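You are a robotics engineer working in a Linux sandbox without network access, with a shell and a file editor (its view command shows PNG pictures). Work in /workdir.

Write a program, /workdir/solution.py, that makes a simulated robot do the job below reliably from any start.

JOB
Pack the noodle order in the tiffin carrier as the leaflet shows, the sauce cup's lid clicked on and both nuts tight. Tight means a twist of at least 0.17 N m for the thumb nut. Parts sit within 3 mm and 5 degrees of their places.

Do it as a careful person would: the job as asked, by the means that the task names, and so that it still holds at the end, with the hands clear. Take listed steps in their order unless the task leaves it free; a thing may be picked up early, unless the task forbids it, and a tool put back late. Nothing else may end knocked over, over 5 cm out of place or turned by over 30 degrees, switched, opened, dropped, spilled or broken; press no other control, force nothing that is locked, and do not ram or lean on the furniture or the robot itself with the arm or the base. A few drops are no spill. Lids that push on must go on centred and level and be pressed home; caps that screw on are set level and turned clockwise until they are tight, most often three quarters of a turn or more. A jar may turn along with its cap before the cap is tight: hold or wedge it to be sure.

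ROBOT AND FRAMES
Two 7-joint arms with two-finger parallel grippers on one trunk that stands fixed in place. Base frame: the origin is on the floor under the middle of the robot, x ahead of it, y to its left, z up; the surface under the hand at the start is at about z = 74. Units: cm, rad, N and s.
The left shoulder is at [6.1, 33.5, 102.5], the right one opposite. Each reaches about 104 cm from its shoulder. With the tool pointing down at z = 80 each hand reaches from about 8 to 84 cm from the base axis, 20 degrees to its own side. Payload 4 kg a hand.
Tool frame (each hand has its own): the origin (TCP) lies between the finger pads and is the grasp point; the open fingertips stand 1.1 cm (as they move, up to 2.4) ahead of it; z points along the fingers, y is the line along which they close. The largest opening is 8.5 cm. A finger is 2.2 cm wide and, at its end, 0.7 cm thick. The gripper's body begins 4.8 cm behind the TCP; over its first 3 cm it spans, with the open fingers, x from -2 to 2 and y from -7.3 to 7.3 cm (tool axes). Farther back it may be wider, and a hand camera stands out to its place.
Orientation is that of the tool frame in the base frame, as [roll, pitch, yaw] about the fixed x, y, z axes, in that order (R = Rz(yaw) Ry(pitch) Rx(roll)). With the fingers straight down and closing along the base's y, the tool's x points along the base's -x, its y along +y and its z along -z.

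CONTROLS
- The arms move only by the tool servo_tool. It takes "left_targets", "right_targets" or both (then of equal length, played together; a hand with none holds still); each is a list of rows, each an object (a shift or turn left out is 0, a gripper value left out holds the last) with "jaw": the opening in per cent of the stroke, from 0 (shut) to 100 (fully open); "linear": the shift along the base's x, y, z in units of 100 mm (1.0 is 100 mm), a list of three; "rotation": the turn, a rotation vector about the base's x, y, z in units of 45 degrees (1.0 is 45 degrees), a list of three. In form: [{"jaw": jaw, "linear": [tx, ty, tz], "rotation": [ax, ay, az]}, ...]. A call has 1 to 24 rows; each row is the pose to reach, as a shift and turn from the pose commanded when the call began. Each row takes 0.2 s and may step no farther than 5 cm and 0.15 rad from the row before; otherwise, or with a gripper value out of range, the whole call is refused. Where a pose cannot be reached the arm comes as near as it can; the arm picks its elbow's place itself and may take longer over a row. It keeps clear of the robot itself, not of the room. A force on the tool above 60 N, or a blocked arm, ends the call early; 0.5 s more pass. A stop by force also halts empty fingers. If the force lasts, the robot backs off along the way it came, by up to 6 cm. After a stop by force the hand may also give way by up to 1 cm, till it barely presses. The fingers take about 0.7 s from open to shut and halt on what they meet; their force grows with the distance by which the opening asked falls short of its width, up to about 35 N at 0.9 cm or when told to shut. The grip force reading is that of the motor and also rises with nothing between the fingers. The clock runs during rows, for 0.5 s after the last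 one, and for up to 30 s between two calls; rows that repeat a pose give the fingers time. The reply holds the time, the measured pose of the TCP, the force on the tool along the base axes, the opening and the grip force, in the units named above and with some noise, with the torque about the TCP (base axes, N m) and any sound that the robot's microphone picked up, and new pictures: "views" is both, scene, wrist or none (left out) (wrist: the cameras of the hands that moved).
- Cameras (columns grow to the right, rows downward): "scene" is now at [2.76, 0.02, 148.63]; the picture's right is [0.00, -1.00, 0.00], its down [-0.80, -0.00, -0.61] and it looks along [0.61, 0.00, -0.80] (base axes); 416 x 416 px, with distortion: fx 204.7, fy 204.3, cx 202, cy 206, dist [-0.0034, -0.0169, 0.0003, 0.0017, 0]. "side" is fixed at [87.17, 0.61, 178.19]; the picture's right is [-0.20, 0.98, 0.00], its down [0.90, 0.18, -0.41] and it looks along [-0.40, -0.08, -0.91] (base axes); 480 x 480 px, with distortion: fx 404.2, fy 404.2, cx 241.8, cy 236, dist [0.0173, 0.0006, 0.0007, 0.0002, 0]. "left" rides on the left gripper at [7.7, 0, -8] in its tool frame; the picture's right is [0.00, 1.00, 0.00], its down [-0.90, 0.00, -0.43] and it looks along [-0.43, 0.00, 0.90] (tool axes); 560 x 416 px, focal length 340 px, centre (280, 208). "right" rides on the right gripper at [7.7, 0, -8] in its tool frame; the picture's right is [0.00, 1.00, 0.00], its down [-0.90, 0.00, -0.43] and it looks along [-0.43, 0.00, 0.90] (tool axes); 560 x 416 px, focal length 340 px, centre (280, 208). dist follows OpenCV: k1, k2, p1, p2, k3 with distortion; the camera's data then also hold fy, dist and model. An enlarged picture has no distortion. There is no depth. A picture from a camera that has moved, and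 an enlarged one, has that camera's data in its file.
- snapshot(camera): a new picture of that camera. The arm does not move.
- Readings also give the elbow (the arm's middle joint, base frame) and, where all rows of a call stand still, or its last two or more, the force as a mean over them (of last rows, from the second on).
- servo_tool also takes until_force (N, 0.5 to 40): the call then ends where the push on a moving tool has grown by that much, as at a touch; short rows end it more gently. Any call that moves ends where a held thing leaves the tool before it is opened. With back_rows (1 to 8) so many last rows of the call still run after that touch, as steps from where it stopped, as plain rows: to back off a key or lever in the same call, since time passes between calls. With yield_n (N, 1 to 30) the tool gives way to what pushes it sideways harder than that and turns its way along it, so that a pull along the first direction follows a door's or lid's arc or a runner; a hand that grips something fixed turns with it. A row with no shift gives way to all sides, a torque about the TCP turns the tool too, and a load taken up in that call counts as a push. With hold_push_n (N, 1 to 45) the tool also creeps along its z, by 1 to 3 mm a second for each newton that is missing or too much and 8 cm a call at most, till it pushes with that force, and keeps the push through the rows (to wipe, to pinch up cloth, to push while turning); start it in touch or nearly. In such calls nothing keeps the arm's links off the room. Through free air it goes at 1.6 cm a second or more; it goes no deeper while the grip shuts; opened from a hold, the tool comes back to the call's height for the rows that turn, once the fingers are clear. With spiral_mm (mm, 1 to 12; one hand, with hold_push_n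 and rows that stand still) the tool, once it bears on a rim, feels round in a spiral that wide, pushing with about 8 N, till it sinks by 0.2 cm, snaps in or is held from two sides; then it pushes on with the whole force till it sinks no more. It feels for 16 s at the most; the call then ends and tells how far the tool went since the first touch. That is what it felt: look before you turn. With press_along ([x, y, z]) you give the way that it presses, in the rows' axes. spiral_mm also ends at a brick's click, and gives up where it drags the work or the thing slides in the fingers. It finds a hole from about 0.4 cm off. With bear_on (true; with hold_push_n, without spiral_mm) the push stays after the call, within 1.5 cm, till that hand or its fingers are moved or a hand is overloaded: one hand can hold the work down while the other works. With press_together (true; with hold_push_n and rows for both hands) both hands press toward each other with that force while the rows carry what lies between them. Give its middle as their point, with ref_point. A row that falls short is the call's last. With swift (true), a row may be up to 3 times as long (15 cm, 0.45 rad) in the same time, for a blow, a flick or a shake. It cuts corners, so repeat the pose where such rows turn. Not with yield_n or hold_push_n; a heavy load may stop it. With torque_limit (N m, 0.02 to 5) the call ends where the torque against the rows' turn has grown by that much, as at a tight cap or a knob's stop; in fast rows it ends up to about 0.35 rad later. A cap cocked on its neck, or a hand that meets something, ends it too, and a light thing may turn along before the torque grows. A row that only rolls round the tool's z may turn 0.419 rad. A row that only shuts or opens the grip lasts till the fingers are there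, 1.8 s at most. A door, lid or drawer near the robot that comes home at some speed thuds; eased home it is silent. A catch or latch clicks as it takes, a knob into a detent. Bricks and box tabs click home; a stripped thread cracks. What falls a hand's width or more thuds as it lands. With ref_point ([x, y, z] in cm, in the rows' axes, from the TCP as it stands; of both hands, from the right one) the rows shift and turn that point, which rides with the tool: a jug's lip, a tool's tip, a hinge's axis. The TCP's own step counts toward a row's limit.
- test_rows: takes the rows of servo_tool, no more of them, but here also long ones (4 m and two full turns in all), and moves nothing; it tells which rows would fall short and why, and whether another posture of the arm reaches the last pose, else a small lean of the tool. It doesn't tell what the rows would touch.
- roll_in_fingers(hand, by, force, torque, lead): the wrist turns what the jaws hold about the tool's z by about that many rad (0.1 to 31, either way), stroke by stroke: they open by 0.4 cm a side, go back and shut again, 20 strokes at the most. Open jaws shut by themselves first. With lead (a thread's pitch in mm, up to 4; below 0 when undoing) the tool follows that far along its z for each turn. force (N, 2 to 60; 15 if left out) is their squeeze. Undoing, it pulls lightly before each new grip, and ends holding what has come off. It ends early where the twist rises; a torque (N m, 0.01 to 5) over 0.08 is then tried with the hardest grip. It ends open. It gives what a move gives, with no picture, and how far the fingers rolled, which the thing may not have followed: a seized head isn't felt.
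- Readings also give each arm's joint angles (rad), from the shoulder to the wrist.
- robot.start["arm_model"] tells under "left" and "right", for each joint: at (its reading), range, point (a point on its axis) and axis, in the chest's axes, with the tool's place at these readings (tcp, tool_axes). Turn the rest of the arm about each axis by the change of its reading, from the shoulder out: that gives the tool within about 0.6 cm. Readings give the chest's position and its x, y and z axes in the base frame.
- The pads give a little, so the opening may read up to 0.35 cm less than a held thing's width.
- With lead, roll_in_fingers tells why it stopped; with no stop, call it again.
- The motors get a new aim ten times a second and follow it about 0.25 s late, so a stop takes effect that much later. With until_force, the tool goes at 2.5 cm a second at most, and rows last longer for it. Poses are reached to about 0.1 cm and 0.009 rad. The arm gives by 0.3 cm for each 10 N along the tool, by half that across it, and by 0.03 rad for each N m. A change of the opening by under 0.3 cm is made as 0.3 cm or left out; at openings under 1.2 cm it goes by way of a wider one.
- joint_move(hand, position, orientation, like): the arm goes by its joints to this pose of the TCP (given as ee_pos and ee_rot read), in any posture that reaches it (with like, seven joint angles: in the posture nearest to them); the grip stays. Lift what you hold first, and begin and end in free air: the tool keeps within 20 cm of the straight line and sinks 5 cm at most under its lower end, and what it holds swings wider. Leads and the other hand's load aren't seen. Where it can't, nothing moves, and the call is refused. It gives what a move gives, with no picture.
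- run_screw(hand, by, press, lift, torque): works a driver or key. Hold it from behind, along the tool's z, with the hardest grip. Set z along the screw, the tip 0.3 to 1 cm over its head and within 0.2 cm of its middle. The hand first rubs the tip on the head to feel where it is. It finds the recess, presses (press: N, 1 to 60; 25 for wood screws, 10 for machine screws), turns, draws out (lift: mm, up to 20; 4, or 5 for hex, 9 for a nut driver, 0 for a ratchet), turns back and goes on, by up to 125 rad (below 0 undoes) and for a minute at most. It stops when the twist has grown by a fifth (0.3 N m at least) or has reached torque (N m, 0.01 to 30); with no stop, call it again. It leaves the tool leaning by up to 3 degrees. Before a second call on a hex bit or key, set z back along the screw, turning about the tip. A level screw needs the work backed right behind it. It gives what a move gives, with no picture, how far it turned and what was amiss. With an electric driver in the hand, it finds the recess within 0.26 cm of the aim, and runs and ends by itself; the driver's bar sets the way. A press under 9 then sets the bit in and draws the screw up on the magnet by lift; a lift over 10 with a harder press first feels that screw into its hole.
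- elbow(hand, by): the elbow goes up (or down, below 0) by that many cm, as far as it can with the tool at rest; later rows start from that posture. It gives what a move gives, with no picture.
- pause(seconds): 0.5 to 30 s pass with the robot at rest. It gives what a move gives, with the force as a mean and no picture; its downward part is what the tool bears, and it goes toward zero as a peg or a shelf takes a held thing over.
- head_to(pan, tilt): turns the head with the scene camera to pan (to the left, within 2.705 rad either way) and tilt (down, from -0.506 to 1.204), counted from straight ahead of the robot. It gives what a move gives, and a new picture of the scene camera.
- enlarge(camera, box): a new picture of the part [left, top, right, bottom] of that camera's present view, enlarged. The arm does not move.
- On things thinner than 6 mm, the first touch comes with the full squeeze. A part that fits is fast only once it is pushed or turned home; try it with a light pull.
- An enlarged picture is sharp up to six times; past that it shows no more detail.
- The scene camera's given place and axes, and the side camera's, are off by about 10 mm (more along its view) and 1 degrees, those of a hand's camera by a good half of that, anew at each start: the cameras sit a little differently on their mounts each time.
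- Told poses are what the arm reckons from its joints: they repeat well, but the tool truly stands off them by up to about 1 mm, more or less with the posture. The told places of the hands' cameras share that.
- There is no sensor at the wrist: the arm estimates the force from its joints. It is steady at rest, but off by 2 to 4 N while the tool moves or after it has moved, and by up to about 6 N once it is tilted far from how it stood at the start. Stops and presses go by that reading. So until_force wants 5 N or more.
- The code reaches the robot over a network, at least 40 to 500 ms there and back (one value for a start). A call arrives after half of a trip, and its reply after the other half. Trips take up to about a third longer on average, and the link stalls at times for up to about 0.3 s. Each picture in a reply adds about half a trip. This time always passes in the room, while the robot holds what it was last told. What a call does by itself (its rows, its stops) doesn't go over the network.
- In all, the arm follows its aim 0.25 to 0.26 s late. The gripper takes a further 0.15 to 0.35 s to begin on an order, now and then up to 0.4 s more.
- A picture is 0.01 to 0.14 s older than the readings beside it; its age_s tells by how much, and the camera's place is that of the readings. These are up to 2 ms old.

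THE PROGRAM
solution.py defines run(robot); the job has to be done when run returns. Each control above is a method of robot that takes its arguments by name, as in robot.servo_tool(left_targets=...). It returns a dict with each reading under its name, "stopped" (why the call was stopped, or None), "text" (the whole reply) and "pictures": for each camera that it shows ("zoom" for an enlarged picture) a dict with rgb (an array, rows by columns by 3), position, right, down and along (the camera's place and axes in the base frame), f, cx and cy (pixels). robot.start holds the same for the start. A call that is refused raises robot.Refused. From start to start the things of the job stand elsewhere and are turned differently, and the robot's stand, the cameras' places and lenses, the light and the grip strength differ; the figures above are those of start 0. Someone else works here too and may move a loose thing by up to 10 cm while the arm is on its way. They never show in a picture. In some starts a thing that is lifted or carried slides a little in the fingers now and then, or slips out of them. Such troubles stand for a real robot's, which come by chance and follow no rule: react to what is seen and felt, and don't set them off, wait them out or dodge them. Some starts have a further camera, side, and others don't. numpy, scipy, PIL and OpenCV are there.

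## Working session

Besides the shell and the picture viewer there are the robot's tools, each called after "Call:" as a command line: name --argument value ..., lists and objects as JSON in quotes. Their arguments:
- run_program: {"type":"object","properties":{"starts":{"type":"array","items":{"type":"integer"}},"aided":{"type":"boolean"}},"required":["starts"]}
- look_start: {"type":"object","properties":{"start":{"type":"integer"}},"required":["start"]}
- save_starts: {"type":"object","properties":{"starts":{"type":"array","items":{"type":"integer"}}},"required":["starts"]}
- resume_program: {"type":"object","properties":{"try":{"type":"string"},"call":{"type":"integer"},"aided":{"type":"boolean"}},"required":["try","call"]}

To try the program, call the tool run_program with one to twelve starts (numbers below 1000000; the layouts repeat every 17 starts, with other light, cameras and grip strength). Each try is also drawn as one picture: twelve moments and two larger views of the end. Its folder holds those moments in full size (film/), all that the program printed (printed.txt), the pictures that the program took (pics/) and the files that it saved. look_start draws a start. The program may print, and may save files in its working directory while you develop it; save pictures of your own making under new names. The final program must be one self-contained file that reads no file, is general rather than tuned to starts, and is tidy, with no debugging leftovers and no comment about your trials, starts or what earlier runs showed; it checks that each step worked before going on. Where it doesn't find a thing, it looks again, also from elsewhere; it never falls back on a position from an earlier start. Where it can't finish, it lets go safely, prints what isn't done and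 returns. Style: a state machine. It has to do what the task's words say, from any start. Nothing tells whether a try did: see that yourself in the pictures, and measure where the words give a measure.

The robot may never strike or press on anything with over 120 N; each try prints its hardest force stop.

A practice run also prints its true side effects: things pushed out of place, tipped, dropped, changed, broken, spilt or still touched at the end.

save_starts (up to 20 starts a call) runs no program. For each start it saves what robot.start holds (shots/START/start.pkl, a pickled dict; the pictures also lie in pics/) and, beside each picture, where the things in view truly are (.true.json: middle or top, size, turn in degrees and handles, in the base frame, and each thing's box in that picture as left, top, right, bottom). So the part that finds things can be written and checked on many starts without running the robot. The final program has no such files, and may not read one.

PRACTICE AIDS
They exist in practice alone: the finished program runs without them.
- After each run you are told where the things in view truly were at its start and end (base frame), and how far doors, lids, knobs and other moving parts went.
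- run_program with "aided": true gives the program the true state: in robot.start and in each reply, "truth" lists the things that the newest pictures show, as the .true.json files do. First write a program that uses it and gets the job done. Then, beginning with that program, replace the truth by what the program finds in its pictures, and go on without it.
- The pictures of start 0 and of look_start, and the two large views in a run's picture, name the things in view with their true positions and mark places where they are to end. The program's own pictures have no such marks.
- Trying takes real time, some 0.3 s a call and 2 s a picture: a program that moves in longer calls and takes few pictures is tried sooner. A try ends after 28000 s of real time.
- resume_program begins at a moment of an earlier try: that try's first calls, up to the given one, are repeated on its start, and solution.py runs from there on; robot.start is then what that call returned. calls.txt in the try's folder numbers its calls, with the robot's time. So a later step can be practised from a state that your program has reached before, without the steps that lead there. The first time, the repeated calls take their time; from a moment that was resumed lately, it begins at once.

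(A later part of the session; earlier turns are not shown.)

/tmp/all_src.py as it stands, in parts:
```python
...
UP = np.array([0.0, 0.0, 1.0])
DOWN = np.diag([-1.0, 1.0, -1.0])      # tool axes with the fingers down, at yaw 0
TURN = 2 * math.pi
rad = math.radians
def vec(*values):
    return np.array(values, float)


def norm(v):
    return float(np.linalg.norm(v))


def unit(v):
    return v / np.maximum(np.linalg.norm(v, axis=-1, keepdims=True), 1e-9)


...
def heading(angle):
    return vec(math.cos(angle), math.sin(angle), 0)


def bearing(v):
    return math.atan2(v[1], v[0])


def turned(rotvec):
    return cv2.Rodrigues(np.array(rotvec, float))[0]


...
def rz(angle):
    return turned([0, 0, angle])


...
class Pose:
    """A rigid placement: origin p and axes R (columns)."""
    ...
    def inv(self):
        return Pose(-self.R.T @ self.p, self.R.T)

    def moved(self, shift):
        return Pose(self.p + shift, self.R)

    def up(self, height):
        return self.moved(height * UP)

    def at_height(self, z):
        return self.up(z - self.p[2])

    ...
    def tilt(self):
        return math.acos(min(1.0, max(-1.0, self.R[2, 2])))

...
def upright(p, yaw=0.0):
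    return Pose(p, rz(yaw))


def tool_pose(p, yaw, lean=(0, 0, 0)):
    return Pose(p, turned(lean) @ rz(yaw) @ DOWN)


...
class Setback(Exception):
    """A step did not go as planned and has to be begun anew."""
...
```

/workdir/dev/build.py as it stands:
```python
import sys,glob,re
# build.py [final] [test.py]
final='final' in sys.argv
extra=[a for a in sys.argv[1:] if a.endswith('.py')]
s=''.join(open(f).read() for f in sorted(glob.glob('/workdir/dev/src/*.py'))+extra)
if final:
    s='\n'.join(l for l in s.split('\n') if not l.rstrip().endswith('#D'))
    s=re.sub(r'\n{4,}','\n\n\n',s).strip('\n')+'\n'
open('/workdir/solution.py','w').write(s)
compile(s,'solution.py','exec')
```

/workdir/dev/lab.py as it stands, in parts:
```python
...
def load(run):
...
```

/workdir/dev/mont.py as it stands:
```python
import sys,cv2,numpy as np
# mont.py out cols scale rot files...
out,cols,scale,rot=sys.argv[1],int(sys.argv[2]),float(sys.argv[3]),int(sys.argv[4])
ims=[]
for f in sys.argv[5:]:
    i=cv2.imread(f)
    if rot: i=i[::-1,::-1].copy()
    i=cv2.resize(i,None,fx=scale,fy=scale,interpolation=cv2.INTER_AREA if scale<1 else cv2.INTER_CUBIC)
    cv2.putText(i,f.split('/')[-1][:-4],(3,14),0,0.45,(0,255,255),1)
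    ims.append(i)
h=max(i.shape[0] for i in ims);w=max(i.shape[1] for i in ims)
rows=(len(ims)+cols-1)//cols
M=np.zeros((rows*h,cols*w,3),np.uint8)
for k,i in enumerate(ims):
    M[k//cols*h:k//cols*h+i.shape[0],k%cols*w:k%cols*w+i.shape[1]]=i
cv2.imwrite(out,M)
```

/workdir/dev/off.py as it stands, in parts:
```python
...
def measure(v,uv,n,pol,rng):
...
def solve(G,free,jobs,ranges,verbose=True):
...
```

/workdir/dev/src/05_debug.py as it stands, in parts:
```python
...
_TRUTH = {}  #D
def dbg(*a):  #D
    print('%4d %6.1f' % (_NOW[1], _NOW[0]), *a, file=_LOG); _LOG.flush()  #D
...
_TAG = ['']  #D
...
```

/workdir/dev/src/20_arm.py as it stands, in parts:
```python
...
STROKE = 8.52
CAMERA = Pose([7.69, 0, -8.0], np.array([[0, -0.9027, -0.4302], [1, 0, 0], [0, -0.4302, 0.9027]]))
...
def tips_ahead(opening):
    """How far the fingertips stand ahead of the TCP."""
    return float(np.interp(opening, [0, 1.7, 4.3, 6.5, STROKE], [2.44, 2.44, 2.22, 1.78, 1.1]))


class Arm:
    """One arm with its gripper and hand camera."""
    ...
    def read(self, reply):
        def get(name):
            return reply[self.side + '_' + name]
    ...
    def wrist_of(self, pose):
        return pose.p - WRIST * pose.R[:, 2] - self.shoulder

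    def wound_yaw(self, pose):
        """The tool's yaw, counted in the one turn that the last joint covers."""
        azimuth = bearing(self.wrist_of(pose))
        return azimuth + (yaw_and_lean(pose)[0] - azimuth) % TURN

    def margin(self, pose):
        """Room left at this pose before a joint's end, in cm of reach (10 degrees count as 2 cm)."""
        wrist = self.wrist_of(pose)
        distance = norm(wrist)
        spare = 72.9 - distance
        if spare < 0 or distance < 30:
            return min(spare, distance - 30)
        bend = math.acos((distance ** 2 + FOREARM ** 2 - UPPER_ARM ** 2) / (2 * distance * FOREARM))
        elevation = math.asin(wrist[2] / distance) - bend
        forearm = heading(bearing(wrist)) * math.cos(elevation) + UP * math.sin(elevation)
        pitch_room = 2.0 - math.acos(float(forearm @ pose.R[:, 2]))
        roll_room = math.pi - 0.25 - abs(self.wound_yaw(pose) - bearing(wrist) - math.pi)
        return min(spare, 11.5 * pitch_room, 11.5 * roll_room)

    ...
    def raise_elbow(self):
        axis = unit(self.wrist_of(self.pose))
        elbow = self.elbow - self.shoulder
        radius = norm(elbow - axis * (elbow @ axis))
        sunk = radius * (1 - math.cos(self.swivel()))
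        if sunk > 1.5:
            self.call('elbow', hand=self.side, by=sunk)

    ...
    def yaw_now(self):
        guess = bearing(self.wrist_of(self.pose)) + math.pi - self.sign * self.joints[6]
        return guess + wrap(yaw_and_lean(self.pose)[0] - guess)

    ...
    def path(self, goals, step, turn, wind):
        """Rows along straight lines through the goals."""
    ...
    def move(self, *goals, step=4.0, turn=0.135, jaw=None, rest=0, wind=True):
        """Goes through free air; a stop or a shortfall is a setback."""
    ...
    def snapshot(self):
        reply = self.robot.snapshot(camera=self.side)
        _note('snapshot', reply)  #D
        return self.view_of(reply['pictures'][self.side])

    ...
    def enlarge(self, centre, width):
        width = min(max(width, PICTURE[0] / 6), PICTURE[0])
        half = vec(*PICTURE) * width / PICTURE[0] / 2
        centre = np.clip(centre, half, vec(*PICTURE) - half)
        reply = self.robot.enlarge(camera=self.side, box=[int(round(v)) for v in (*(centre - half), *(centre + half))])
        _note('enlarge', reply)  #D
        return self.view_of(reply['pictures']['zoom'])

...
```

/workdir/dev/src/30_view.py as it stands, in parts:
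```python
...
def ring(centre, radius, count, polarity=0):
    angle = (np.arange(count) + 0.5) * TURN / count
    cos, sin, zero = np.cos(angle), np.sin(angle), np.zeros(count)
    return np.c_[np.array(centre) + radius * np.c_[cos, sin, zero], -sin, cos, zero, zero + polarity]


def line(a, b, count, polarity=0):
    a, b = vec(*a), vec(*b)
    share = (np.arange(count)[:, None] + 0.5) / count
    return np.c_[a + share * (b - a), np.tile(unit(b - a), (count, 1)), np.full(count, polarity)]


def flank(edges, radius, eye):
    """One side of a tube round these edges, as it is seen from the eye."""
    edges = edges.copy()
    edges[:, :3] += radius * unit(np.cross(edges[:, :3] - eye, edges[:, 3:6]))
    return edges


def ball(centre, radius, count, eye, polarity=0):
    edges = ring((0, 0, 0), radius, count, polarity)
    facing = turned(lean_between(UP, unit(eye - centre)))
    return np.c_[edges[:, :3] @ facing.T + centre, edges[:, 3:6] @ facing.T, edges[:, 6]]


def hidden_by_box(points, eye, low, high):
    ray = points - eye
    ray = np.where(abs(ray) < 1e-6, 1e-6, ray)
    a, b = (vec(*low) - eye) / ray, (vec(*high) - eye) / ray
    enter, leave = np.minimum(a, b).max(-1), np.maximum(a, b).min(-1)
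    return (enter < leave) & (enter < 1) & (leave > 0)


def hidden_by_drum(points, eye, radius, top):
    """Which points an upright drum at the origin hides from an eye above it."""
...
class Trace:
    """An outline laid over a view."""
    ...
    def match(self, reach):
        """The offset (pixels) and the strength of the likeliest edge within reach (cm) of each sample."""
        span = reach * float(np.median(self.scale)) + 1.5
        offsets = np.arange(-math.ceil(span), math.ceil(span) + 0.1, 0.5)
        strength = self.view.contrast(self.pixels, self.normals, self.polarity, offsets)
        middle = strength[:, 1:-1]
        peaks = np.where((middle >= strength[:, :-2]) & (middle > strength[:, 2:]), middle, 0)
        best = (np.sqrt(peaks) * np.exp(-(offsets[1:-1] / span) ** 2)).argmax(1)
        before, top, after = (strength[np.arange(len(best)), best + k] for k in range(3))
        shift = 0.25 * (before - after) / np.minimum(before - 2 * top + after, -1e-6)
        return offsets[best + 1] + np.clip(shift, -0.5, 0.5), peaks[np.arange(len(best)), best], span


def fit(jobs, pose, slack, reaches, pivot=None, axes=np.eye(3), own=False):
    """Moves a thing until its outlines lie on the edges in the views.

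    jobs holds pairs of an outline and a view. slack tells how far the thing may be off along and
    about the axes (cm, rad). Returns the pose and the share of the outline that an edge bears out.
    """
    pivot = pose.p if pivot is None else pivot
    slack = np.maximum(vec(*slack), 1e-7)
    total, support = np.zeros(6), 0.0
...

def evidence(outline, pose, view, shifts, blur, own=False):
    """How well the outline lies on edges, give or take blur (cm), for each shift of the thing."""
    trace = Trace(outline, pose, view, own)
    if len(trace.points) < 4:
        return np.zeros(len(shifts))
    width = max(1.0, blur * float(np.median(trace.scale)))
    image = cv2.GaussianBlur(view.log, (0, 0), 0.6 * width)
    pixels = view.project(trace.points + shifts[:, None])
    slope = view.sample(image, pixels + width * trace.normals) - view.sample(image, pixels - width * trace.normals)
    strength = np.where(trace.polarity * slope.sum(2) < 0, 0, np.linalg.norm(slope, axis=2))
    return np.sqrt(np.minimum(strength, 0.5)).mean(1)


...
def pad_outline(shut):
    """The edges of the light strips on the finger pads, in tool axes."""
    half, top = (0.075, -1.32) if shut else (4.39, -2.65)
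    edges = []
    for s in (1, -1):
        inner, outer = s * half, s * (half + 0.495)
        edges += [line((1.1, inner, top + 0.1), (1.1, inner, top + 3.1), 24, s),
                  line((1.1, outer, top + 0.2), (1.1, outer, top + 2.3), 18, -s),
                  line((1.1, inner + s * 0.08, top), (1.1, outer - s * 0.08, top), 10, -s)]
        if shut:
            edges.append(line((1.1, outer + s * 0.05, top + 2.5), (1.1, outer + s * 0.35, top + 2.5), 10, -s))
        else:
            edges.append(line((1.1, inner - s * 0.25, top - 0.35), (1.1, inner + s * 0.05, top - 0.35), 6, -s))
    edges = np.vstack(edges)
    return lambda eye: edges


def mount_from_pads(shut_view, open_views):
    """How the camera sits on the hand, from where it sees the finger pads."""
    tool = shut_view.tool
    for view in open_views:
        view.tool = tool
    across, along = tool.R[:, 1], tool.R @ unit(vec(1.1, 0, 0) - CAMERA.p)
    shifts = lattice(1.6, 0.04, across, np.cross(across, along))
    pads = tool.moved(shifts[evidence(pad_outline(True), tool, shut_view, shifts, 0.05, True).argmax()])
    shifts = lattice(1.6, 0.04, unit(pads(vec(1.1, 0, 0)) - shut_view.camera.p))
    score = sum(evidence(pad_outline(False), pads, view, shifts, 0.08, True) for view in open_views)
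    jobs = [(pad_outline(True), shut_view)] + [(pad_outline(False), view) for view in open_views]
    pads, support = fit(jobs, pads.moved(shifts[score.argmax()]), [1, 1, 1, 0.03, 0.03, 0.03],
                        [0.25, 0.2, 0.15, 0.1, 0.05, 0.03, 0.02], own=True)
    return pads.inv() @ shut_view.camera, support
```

View /workdir/pics/m.png

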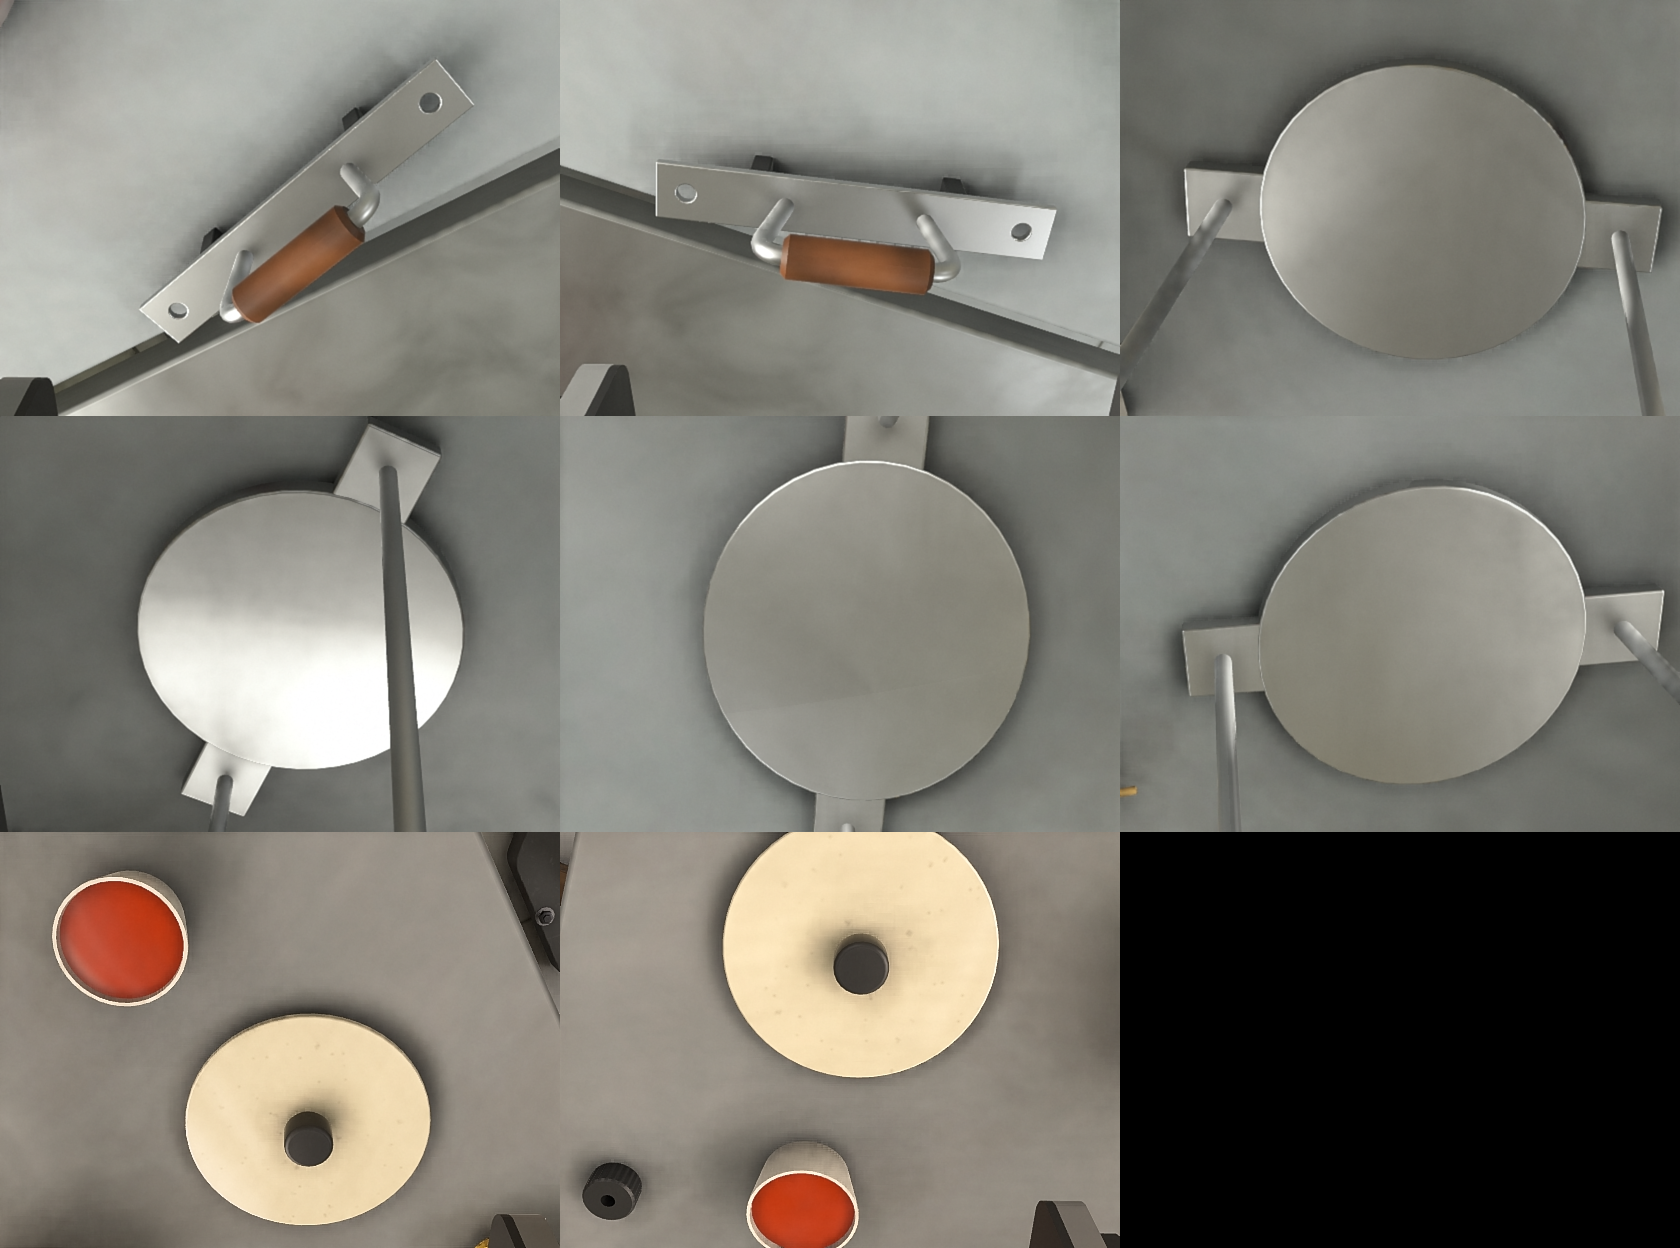

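```bash
cd /workdir && python3 dev/mont.py pics/m.png 3 1 0 runs/006_start0/pics/{005,009,013,017,019,023,026,029,031,035,038,042}_zoom.png && python3 - <<'EOF'
import cv2
i=cv2.imread('/workdir/pics/m.png');cv2.imwrite('/workdir/pics/m.png',cv2.resize(i,None,fx=.8,fy=.8,interpolation=cv2.INTER_AREA))
EOF
```

```text
(no output)
```

View /workdir/pics/m.png

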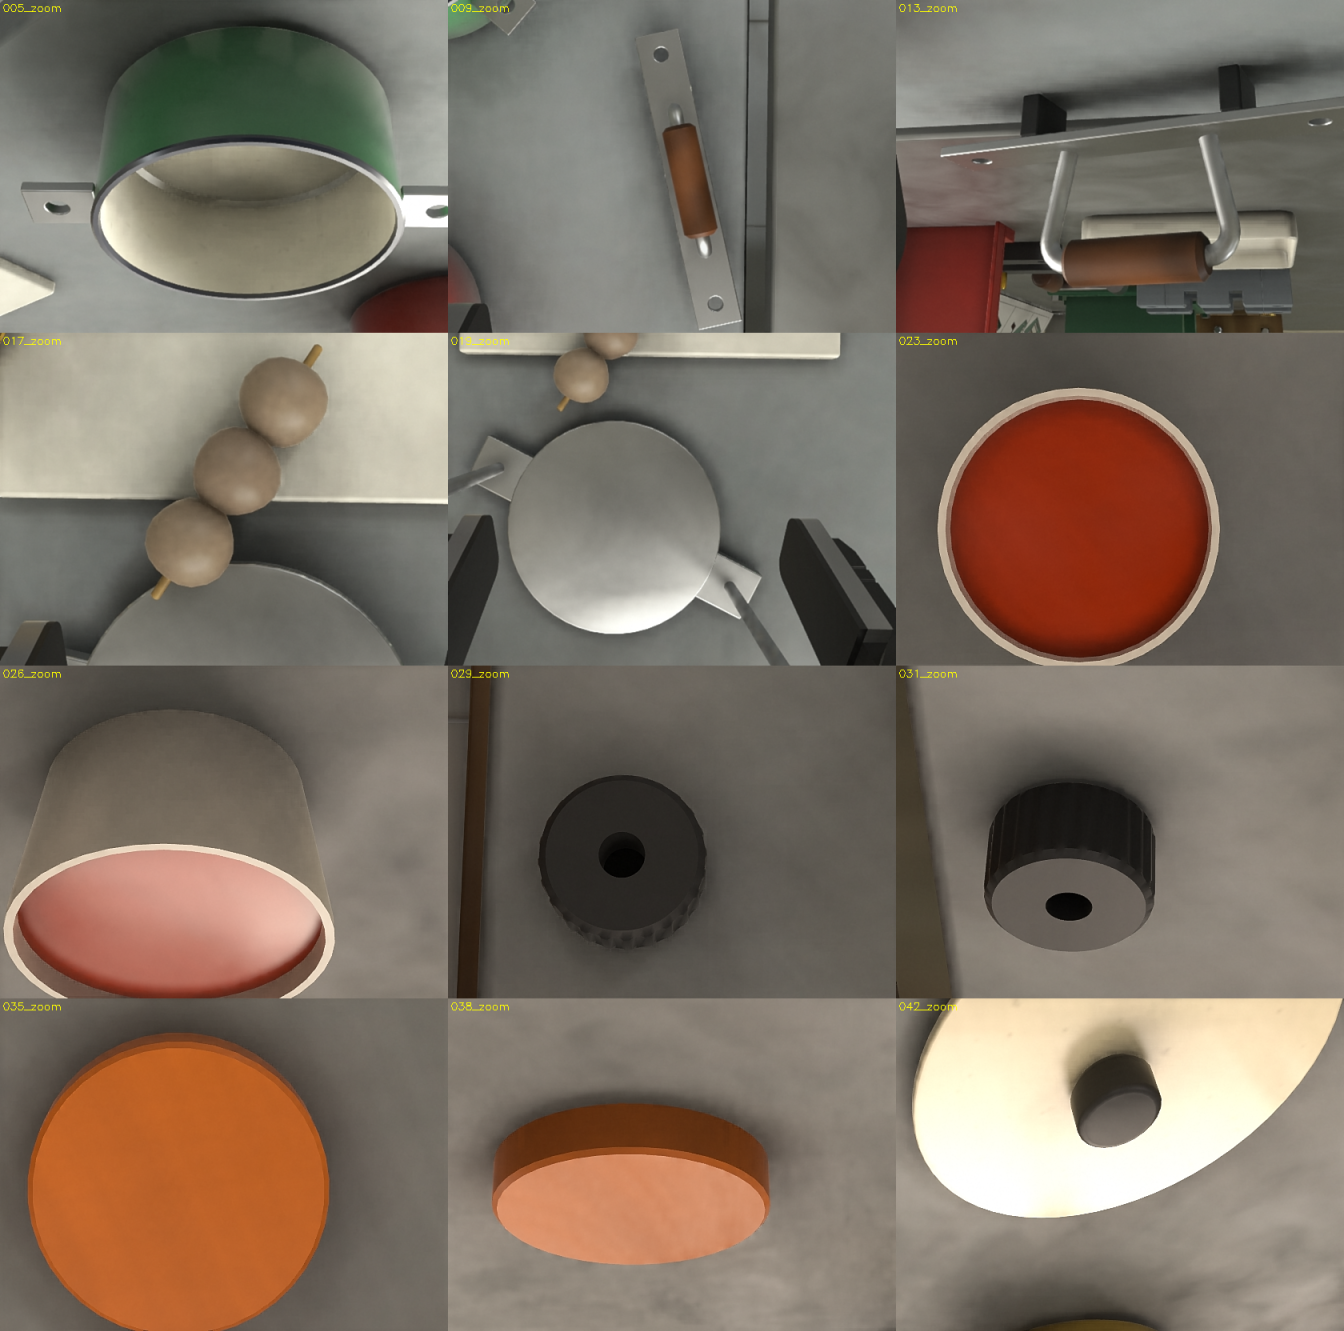

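```bash
cd /workdir/dev && python3 - <<'EOF'
p='src/30_view.py'
s=open(p).read()
a=s.index('def fit(jobs');b=s.index('def evidence')
s=s[:a]+'''    def measure(self, reach):
        """Matches the samples to edges; returns the share of them that lies on one already."""
        self.miss, strength, span = self.match(reach)
        self.trust = np.clip((strength - 0.012) / 0.05, 0, 1)
        self.spread = np.full(len(strength), max(0.6, span / 5))
        self.borne_out = (abs(self.miss) < 0.8 + 0.02 * self.scale) & (strength > 0.03)
        return self

    def rows(self, frame):
        """How far each sample moves in the picture for a shift along and a turn about the frame's axes."""
        return np.c_[self.gain @ frame.R, np.cross(self.points - frame.p, self.gain) @ frame.R]


def robust_step(traces, rows, slack, so_far):
    """The change of the unknowns that brings most samples onto their edges."""
    rows, slack = np.vstack(rows), np.maximum(vec(*slack), 1e-7)
    miss, trust, spread = (np.concatenate([getattr(t, name) for t in traces]) for name in ('miss', 'trust', 'spread'))
    step = np.zeros(len(slack))
    for softness in (3, 2, 1, 1, 1):
        weight = trust / (1 + ((miss - rows @ step) / (softness * spread)) ** 2) ** 2 / (2 * spread) ** 2
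        step = np.linalg.solve(rows.T @ (rows * weight[:, None]) + np.diag(slack ** -2),
                               rows.T @ (weight * miss) - so_far / slack ** 2)
    return step


def nudged(pose, frame, step):
    return frame @ Pose(step[:3], turned(step[3:])) @ frame.inv() @ pose


def support(traces):
    return float(np.concatenate([t.borne_out for t in traces]).mean()) if traces else 0.0


def fit(jobs, pose, slack, reaches, frame=None, own=False):
    """Moves a thing until its outlines lie on the edges in the views.

    jobs holds pairs of an outline and a view. slack tells how far the thing may be off along and
    about the frame's axes (cm, rad). Returns the pose and the share of the outline that edges bear out.
    """
    frame = frame or Pose(pose.p)
    so_far, traces = np.zeros(6), []
    for reach in reaches:
        traces = [Trace(outline, pose, view, own) for outline, view in jobs]
        traces = [t.measure(reach) for t in traces if len(t.points) > 3]
        if traces:
            step = robust_step(traces, [t.rows(frame) for t in traces], slack, so_far)
            pose, frame, so_far = nudged(pose, frame, step), frame.moved(frame.R @ step[:3]), so_far + step
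    return pose, support(traces)


'''+s[b:]
s=s.replace("        return offsets[best + 1] + np.clip(shift, -0.5, 0.5), peaks[np.arange(len(best)), best], span\n\n\n","        return offsets[best + 1] + np.clip(shift, -0.5, 0.5), peaks[np.arange(len(best)), best], span\n\n")
s=s.replace("half, top = (0.075, -1.32) if shut else (4.39, -2.65)","half, top = (0.07, -1.34) if shut else (4.41, -2.65)").replace("half + 0.495","half + 0.5").replace("top + 2.5)","top + 2.54)").replace("top - 0.35)","top - 0.31)")
s=s.replace('''def hidden_by_box''','''def drum(low, high, count, eye, polarity=0):
    """The silhouette of an upright drum from above; low and high are the (radius, height) of its ends."""
    foot, top = (ring((0, 0, z), radius, count, polarity) for radius, z in (low, high))
    near = ((eye - top[:, :3]) * top[:, :3])[:, :2].sum(1) > (high[0] - low[0]) * high[0] * (eye[2] - high[1]) / (high[1] - low[1])
    return np.where(near[:, None], foot, top)


def plate_end(side, inner, outer, half_width, z, count):
    """The three free edges of a flat tab on the x axis."""
    corners = [(side * x, side * y, z) for x, y in
               ((inner, -half_width), (outer, -half_width), (outer, half_width), (inner, half_width))]
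    return np.vstack([line(a, b, count) for a, b in zip(corners, corners[1:])])


def hidden_by_box''')
s+='''

def refined_mount(mount, pad_jobs, outline, pose, views):
    """Adds views of a thing at rest from several sides, which settle the camera's tilt."""
    so_far, traces = np.zeros(12), []
    slack = [0.3] * 3 + [0.02] * 3 + [2, 2, 0.15, 0, 0, 0.3]
    for reach in (0.6, 0.4, 0.3, 0.2, 0.12, 0.08, 0.05, 0.04):
        for view in views + [view for _, view in pad_jobs]:
            view.mount = mount
        pads = [Trace(pad, view.tool, view, True).measure(min(reach, 0.15)) for pad, view in pad_jobs]
        traces = [Trace(outline, pose, view).measure(reach) for view in views]
        rows = [np.c_[-t.rows(t.view.tool), t.rows(Pose(pose.p)) * (t in traces)] for t in pads + traces]
        step = robust_step(pads + traces, rows, slack, so_far)
        mount, pose = nudged(mount, Pose((0, 0, 0)), step[:6]), nudged(pose, Pose(pose.p), step[6:])
        so_far += step
    return mount, pose, support(traces)
'''
s=s.replace("""    return pads.inv() @ shut_view.camera, support
""","""    return pads.inv() @ shut_view.camera, jobs, share
""").replace("pads, support = fit(jobs","pads, share = fit(jobs")
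open(p,'w').write(s)
EOF
cat > src/40_parts.py <<'EOF'


# ---------------------------------------------------------------- the parts
#
# Each part has its origin in the middle of its underside, z up and x along its length.

TABLE = 74.0
ROD_X, ROD_RADIUS, ROD_TOP = 6.8, 0.29, 19.3
BASE_TOP = 0.83
TIN_RADIUS, TIN_TOP, TIN_FLOOR, TIN_PITCH, EAR_TOP = 5.43, 5.2, 0.3, 5.0, 4.18
BALL_RADIUS, BALL_PITCH = 1.3, 2.5
CUP_TOP, CAP_TOP, NUT_TOP, NEST_TOP = 2.85, 1.0, 1.4, 2.9
BAR_TOP, GRIP_AXIS = 2.1, 6.22
BOARD_TOP = 0.8
SIDES = (1, -1)


def rim_outline(eye):
    return flank(ring((0, 0, 5.05), 5.28, 96, -1), -0.147, eye)


def ear_outline(eye):
    ears = np.vstack([e for s in SIDES for e in (ring((s * ROD_X, 0, EAR_TOP), 0.425, 16),
                                                 plate_end(s, 5.9, 7.9, 1.1, EAR_TOP, 8))])
    return ears[~hidden_by_drum(ears[:, :3], eye, 5.5, 5.3)]


def tin_outline(eye):
    return np.vstack([rim_outline(eye), ear_outline(eye)])


def rod_outline(eye, low=1.5, high=17.5, count=16):
    return np.vstack([flank(line((s * ROD_X, 0, low), (s * ROD_X, 0, high), count), k * ROD_RADIUS, eye)
                      for s in SIDES for k in SIDES])


def base_outline(eye):
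    return np.vstack([ring((0, 0, BASE_TOP), 5.58, 64)] + [plate_end(s, 5.7, 8.08, 1.27, 0.78, 7) for s in SIDES])


def frame_outline(eye):
    return np.vstack([base_outline(eye), rod_outline(eye)])


def handle_outline(eye):
    bar = np.vstack([e for s in SIDES for e in (ring((s * ROD_X, 0, BAR_TOP), 0.38, 16),
                                                plate_end(s, 3.6, 8.0, 1.19, BAR_TOP, 10))])
    bar = bar[~hidden_by_box(bar[:, :3], eye, (-3.4, -0.85, 5.4), (3.4, 0.85, 7.05))]
    grip = line((-2, 0, GRIP_AXIS), (2, 0, GRIP_AXIS), 14)
    return np.vstack([bar] + [flank(grip, s * 0.78, eye) for s in SIDES])


def lid_outline(eye):
    edge = ring((0, 0, 0.72), 5.43, 80)
    return np.vstack([edge, drum((0.9, 1.0), (0.9, 2.3), 24, eye, 1)])


def cup_outline(eye):
    return ring((0, 0, CUP_TOP), 2.46, 60, -1)


def cap_outline(eye):
    return drum((2.75, 0.02), (2.75, 0.9), 60, eye)


def nut_outline(eye):
    return np.vstack([drum((1.19, 0.1), (1.19, 1.3), 40, eye, 1), ring((0, 0, NUT_TOP), 0.31, 16, 1)])


def skewer_outline(eye):
    centres = [vec(k * BALL_PITCH, 0, BALL_RADIUS) for k in (-1, 0, 1)]
    edges = [ball(centre, BALL_RADIUS, 36, eye) for centre in centres]
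    for k, (centre, own) in enumerate(zip(centres, edges)):
        sight = unit(own[:, :3] - eye)
        apart = [np.linalg.norm(np.cross(other - eye, sight), axis=1) for other in centres if other is not centre]
        edges[k] = own[np.min(apart, axis=0) > 1.1 * BALL_RADIUS]
    return np.vstack(edges)


def nest_outline(eye):
    return drum((2.6, 0.7), (2.5, 2.1), 48, eye)


def board_outline(eye):
    return np.vstack([plate_end(s, 0, 10, 4.25, BOARD_TOP, 16) for s in SIDES])


def block(low, high, rounding=0.0):
    """A box with rounded upright edges: its middle, its half sizes and that radius."""
    low, high = np.minimum(low, high), np.maximum(low, high)
    return np.r_[(low + high) / 2, (high - low) / 2, rounding]


def puck(radius, low, high, x=0.0):
    return block((x - radius, -radius, low), (x + radius, radius, high), radius)


def skin_of(hull):
    """Points on the upper and the upright faces of these blocks."""
    points = []
    for *middle, half_x, half_y, half_z, rounding in hull:
        ticks = [np.linspace(-half, half, math.ceil(2 * half / 1.3) + 1) for half in (half_x, half_y, half_z)]
        grid = np.array(list(itertools.product(*ticks)))
        grid = grid[(abs(grid[:, 0]) == half_x) | (abs(grid[:, 1]) == half_y) | (grid[:, 2] == half_z)]
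        if rounding:
            grid[:, :2] *= (abs(grid[:, :2]).max(1) / np.maximum(np.linalg.norm(grid[:, :2], axis=1), 1e-6))[:, None]
        points.append(grid + middle)
    return np.vstack(points)


class Grip:
    """A way to take a part: the tool's pose in the part's axes, the part's width there and the room to leave."""

    def __init__(self, point, tips, yaw, width, room, pitch=0.0):
        axes = rz(yaw) @ DOWN @ turned([0, pitch, 0])
        sunk = tips_ahead(width) * math.cos(pitch) + 1.1 * abs(math.sin(pitch)) if pitch else tips_ahead(width)
        back = (point[2] - tips - sunk) / math.cos(pitch)
        self.pose = Pose(vec(*point) + axes[:, 2] * back, axes)
        self.width, self.opening, self.pitch = width, min(STROKE, width + 2 * room), pitch


class Shape:
    """What is known beforehand of a kind of part."""

    def __init__(self, outline, hull, period, grips=(), squeeze=0.0):
        self.outline, self.hull, self.period, self.grips, self.squeeze = outline, np.array(hull), period, grips, squeeze
        self.skin = skin_of(self.hull)
        self.radius = float(np.linalg.norm(self.skin[:, :2], axis=1).max())
        self.height = float(self.skin[:, 2].max())


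ALL_ROUND = np.arange(24) * TURN / 24
EITHER_WAY = (0.0, math.pi)
PITCHES = (0.0, 0.35, -0.35, 0.7, -0.7)


def round_grips(height, tips, width, room):
    return [Grip((0, 0, height), tips, yaw, width, room, pitch) for pitch in PITCHES for yaw in ALL_ROUND]


FRAME = Shape(frame_outline,
              [puck(5.58, 0, BASE_TOP), block((-8.1, -1.3, 0), (8.1, 1.3, 0.8))]
              + [puck(0.3, 0, ROD_TOP, s * ROD_X) for s in SIDES], math.pi,
              [Grip((s * ROD_X, 0, 16.5), 14.8, yaw, 0.58, 1.5, pitch)
               for pitch in PITCHES[:3] for s in SIDES for yaw in ALL_ROUND[::2]])
TIN = Shape(tin_outline, [puck(TIN_RADIUS, 0, TIN_TOP), block((-7.9, -1.1, 4.0), (7.9, 1.1, EAR_TOP))], math.pi,
            [Grip(5.2 * heading(s * math.pi / 2 + off) + 3.8 * UP, 2.0, off + flip, 0.2, 1.2, pitch)
             for pitch in PITCHES for off in (0.0, 0.45, -0.45, 0.9, -0.9) for s in SIDES for flip in EITHER_WAY])
SKEWER = Shape(skewer_outline, [block((-4.6, -1.3, 0), (4.6, 1.3, 2.6))], math.pi,
               [Grip((0, 0, BALL_RADIUS), 0.4, flip, 2.6, 0.9, pitch) for pitch in PITCHES for flip in EITHER_WAY])
NEST = Shape(nest_outline, [puck(2.65, 0, NEST_TOP)], 0, round_grips(1.8, 1.0, 5.3, 1.0))
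CUP = Shape(cup_outline, [puck(2.46, 0, CUP_TOP)], 0, round_grips(2.4, 1.1, 4.9, 1.0))
CAP = Shape(cap_outline, [puck(2.75, 0, CAP_TOP)], 0, round_grips(0.6, 0.2, 5.5, 1.0))
LID = Shape(lid_outline, [puck(5.43, 0, 0.9), puck(0.9, 0, 2.4)], 0, round_grips(1.8, 1.15, 1.8, 1.2))
HANDLE = Shape(handle_outline, [block((-8, -1.2, 0), (8, 1.2, BAR_TOP)), block((-3.3, -0.8, BAR_TOP), (3.3, 0.8, 7.0))],
               math.pi, [Grip((0, 0, GRIP_AXIS), 4.4, flip, 1.56, 1.3, pitch) for pitch in PITCHES for flip in EITHER_WAY])
NUT = Shape(nut_outline, [puck(1.2, 0, NUT_TOP)], 0, round_grips(0.85, 0.3, 2.4, 1.1))
BOARD = Shape(board_outline, [block((-10, -4.25, 0), (10, 4.25, BOARD_TOP))], math.pi)


class Part:
    """A thing on the table and where it was last seen."""

    def __init__(self, name, shape):
        self.name, self.shape = name, shape
        self.pose = None
        self.packed = False
EOF
cat > src/60_plan.py <<'EOF'


# ---------------------------------------------------------------- room to move

def gripper_hull(opening):
    """The gripper with its camera and the wrist, as blocks in tool axes."""
    half, tip = opening / 2, tips_ahead(opening)
    hull = [block((-2.0, -7.4, -10), (2.0, 7.4, -4.8)), puck(3.9, -22, -9.8), puck(4.8, -36, -22),
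            block((-5.4, -1.7, -12.2), (-3.0, 1.7, -8.1)), block((6.2, -1.35, -11.6), (9.8, 1.35, -8.0)),
            block((3.5, -0.6, -12.6), (7.0, 0.6, -10)), block((0, -4.5, -17.2), (7.9, 4.5, -13.5))]
    for s in SIDES:
        for depth, outer, back, front in ((1.1, 0.7, 0.7, 0), (1.1, 1.35, 4.2, 0.7), (1.45, 2.9, 5.0, 4.15),
                                          (1.45, min(4.2, 7.4 - half), 7.3, 4.8)):
            hull.append(block((-depth, s * half, tip - back), (depth, s * (half + outer), tip - front)))
    return np.array(hull)


def gap(hull, pose, points):
    """The least distance from the points to the hull at this pose."""
    local = pose.inv()(points)
    local = local[(abs(local[:, :2]) < 14).all(1) & (local[:, 2] < (hull[:, 2] + hull[:, 5]).max() + 4)]
    if not len(local):
        return 4.0
    beyond = abs(local[:, None] - hull[:, :3]) - hull[:, 3:6]
    corner = beyond[..., :2] + hull[:, 6:]
    across = np.linalg.norm(np.maximum(corner, 0), axis=-1) + np.minimum(corner.max(-1), 0) - hull[:, 6]
    outside = np.hypot(np.maximum(across, 0), np.maximum(beyond[..., 2], 0))
    return min(4.0, float((outside + np.minimum(np.maximum(across, beyond[..., 2]), 0)).min()))


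class Clearance:
    """Tells how near a hand, with what it carries, comes to the things on the table."""

    def __init__(self, points, opening, load=None, held=None):
        self.points, self.hull, self.load, self.held = points, gripper_hull(opening), load, held

    def __call__(self, pose):
        least = gap(self.hull, pose, self.points)
        if self.load is not None:
            least = min(least, gap(self.load.hull, pose @ self.held, self.points))
        return least


def route(arm, goal, clearance):
    """Corner poses that lead the hand to the goal, well clear of things and within reach."""
    start = arm.pose
    wanted = min(1.5, clearance(start) - 0.15, clearance(goal) - 0.15)
    least_margin = min(0.5, arm.margin(start) - 0.3, arm.margin(goal) - 0.3)
    low = max(start.p[2], goal.p[2])

    def drawn_in(pose, height, by):
        return pose.at_height(height).moved(-by * heading(bearing(pose.p - arm.shoulder)))

    def works(goals):
        rows = arm.path(goals, 2.0, 0.15, True)
        return (all(arm.stretch(row) > least_margin for row in rows)
                and all(clearance(row) > wanted for row in rows[::-1]))

    options = [[start.at_height(low), goal.at_height(low), goal]]
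    for height in np.arange(low + 3, max(low + 4, TABLE + 38), 3):
        options.append([start.at_height(height), goal.at_height(height), goal])
    for height, by, first, last in itertools.product((low, low + 6, TABLE + 30, TABLE + 36), (10, 20), (0, 6), (0, 6)):
        if height >= low:
            options.append([start.up(first), drawn_in(start, max(height, start.p[2] + first), by),
                            drawn_in(goal, max(height, goal.p[2] + last), by), goal.up(last), goal])
    for goals in options:
        if works(goals):
            return goals
    raise Setback('the %s arm has no free way' % arm.side)


def viewpoints(arm, target, distance, clearance, pitches=(0.0, 0.25, 0.5)):
    """Poses from which the camera sees the target in the middle of its picture, the handiest first."""
    poses = []
    for pitch, yaw in itertools.product(pitches, ALL_ROUND):
        axes = rz(yaw) @ DOWN @ turned([0, -pitch, 0])
        pose = Pose(target - axes @ CAMERA(vec(0, 0, distance)), axes)
        if arm.margin(pose) > 1.5 and clearance(pose) > 2.5:
            poses.append((abs(arm.wound_yaw(pose) - arm.yaw_now()) + 8 * pitch + norm(pose.p - arm.pose.p) / 30, pose))
    return [pose for _, pose in sorted(poses, key=lambda entry: entry[0])]
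EOF
python3 - <<'EOF'
p='/workdir/dev/src/20_arm.py'
s=open(p).read()
s=s.replace('''    def margin(self, pose):
        """Room left at this pose before a joint's end, in cm of reach (10 degrees count as 2 cm)."""
        wrist = self.wrist_of(pose)
        distance = norm(wrist)
        spare = 72.9 - distance
        if spare < 0 or distance < 30:
            return min(spare, distance - 30)
''','''    def stretch(self, pose):
        """How much farther the arm could reach at this pose."""
        distance = norm(self.wrist_of(pose))
        return min(72.9 - distance, distance - 30)

    def margin(self, pose):
        """Room left at this pose before a joint's end, in cm of reach (10 degrees count as 2 cm)."""
        wrist, spare = self.wrist_of(pose), self.stretch(pose)
        if spare < 0:
            return spare
        distance = norm(wrist)
''')
open(p,'w').write(s)
EOF
cat > t_data.py <<'EOF'


NAMES={'tiffin frame':FRAME,'green tin':TIN,'yellow tin':TIN,'red tin':TIN,'meatball skewer':SKEWER,'noodle nest':NEST,'chilli sauce cup':CUP,'tiffin lid':LID,'carrying handle':HANDLE,'cup lid':CAP,'thumb nut':NUT,'serving board':BOARD}
def run(robot):
    arms={s:Arm(robot,s) for s in('left','right')}
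    T={}
    def learn(r):
        for t in r.get('truth') or []:
            if t['name'] in NAMES:
                T[t['name']+str(round(t['centre'][0])//2 if t['name']=='thumb nut' else '')]=(NAMES[t['name']],upright([*t['centre'][:2],74],rad(t['yaw'])))
    learn(robot.start)
    def pts(): return np.vstack([p(s.skin) for s,p in T.values()])
    for A in arms.values(): A.move(A.pose.at_height(108),tool_pose([40,A.sign*40,110],A.sign*-rad(40)))
    for A in arms.values():
        A.read(arms['right'].reply);A.raise_elbow()
        _TAG[0]='pads'
        o=[A.enlarge(vec(130,326),220),A.enlarge(vec(430,326),220)]
        A.grip(0,6);sh=A.enlarge(vec(280,297),180);A.grip(8.6,6)
        A.mount,jobs,share=mount_from_pads(sh,o)
        _TAG[0]='survey'
        for x,y in ((48,32),(74,28),(74,6),(48,8)) if A.sign>0 else ((48,-40),(76,-40),(76,-16),(48,-16)):
            A.move(viewpoints(A,vec(x,y,74),42,Clearance(pts(),8.5))[0],rest=1);A.snapshot();learn({'truth':_TRUTH.get('now')})
        _TAG[0]='close'
        for name,(s,p) in list(T.items()):
            if (p.p[1]>0)!=(A.sign>0) or s is BOARD: continue
            c=Clearance(pts(),8.5)
            v=viewpoints(A,p.p+UP*(2 if s is not FRAME else 8),22 if s is not FRAME else 30,c)
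            if not v: dbg('no view',name);continue
            _TAG[0]=name
            try: A.move(*route(A,v[0],c),rest=1)
            except Setback as e: dbg(e);continue
            A.snapshot()
        A.move(*route(A,tool_pose([40,A.sign*40,110],A.sign*-rad(40)),Clearance(pts(),8.5)))
EOF
cd .. && python3 dev/build.py dev/t_data.py
```

```text
(no output)
```

Call:
run_program --starts '[2]' --aided true

```text
start 2: the program ran to its end; ended at 81 s after 55 calls; force stops 0; side effects: none; picture: runs/012_start2/film.png
truly, at the start (base frame, cm): tiffin frame middle [73.5, -10.9, 83.6], turned -19.0 degrees; green tin middle [55.1, 16.7, 76.6], turned 7.0 degrees; yellow tin middle [73.9, -28.9, 76.6], turned -91.0 degrees; red tin middle [71.9, 7.6, 76.6], turned -81.0 degrees; meatball skewer middle [48.3, -23.2, 75.3], turned 89.0 degrees; noodle nest middle [55.1, -13.2, 76.2], turned -31.0 degrees; chilli sauce cup middle [60.1, -48.8, 75.4], turned 62.0 degrees; tiffin lid middle [58.5, -27.5, 75.2], turned -9.0 degrees; carrying handle middle [64.8, 35.7, 77.5], turned 45.0 degrees; cup lid middle [72.1, -42.4, 74.5], turned -81.0 degrees; thumb nut middle [83.0, -50.1, 74.7], turned 47.0 degrees; thumb nut middle [56.9, -37.6, 74.7], turned 84.0 degrees; serving board middle [55.0, -2.9, 74.4], turned -106.0 degrees; handle board middle [38.7, -74.3, 81.3], turned -90.0 degrees
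truly, at the end (base frame, cm): tiffin frame middle [73.5, -10.9, 83.6], turned -19.0 degrees; green tin middle [55.1, 16.7, 76.6], turned 7.0 degrees; yellow tin middle [73.9, -28.9, 76.6], turned -91.0 degrees; red tin middle [71.9, 7.6, 76.6], turned -81.0 degrees; meatball skewer middle [48.3, -23.2, 75.3], turned 89.0 degrees; noodle nest middle [55.1, -13.2, 76.2], turned -31.0 degrees; chilli sauce cup middle [60.1, -48.8, 75.4], turned 62.0 degrees; tiffin lid middle [58.5, -27.5, 75.2], turned -9.0 degrees; carrying handle middle [64.8, 35.7, 77.5], turned 45.0 degrees; cup lid middle [72.1, -42.4, 74.5], turned -81.0 degrees; thumb nut middle [83.0, -50.1, 74.7], turned 47.0 degrees; thumb nut middle [56.9, -37.6, 74.7], turned 84.0 degrees; tomato sauce bottle middle [23.0, -66.3, 81.0], turned -90.0 degrees
```

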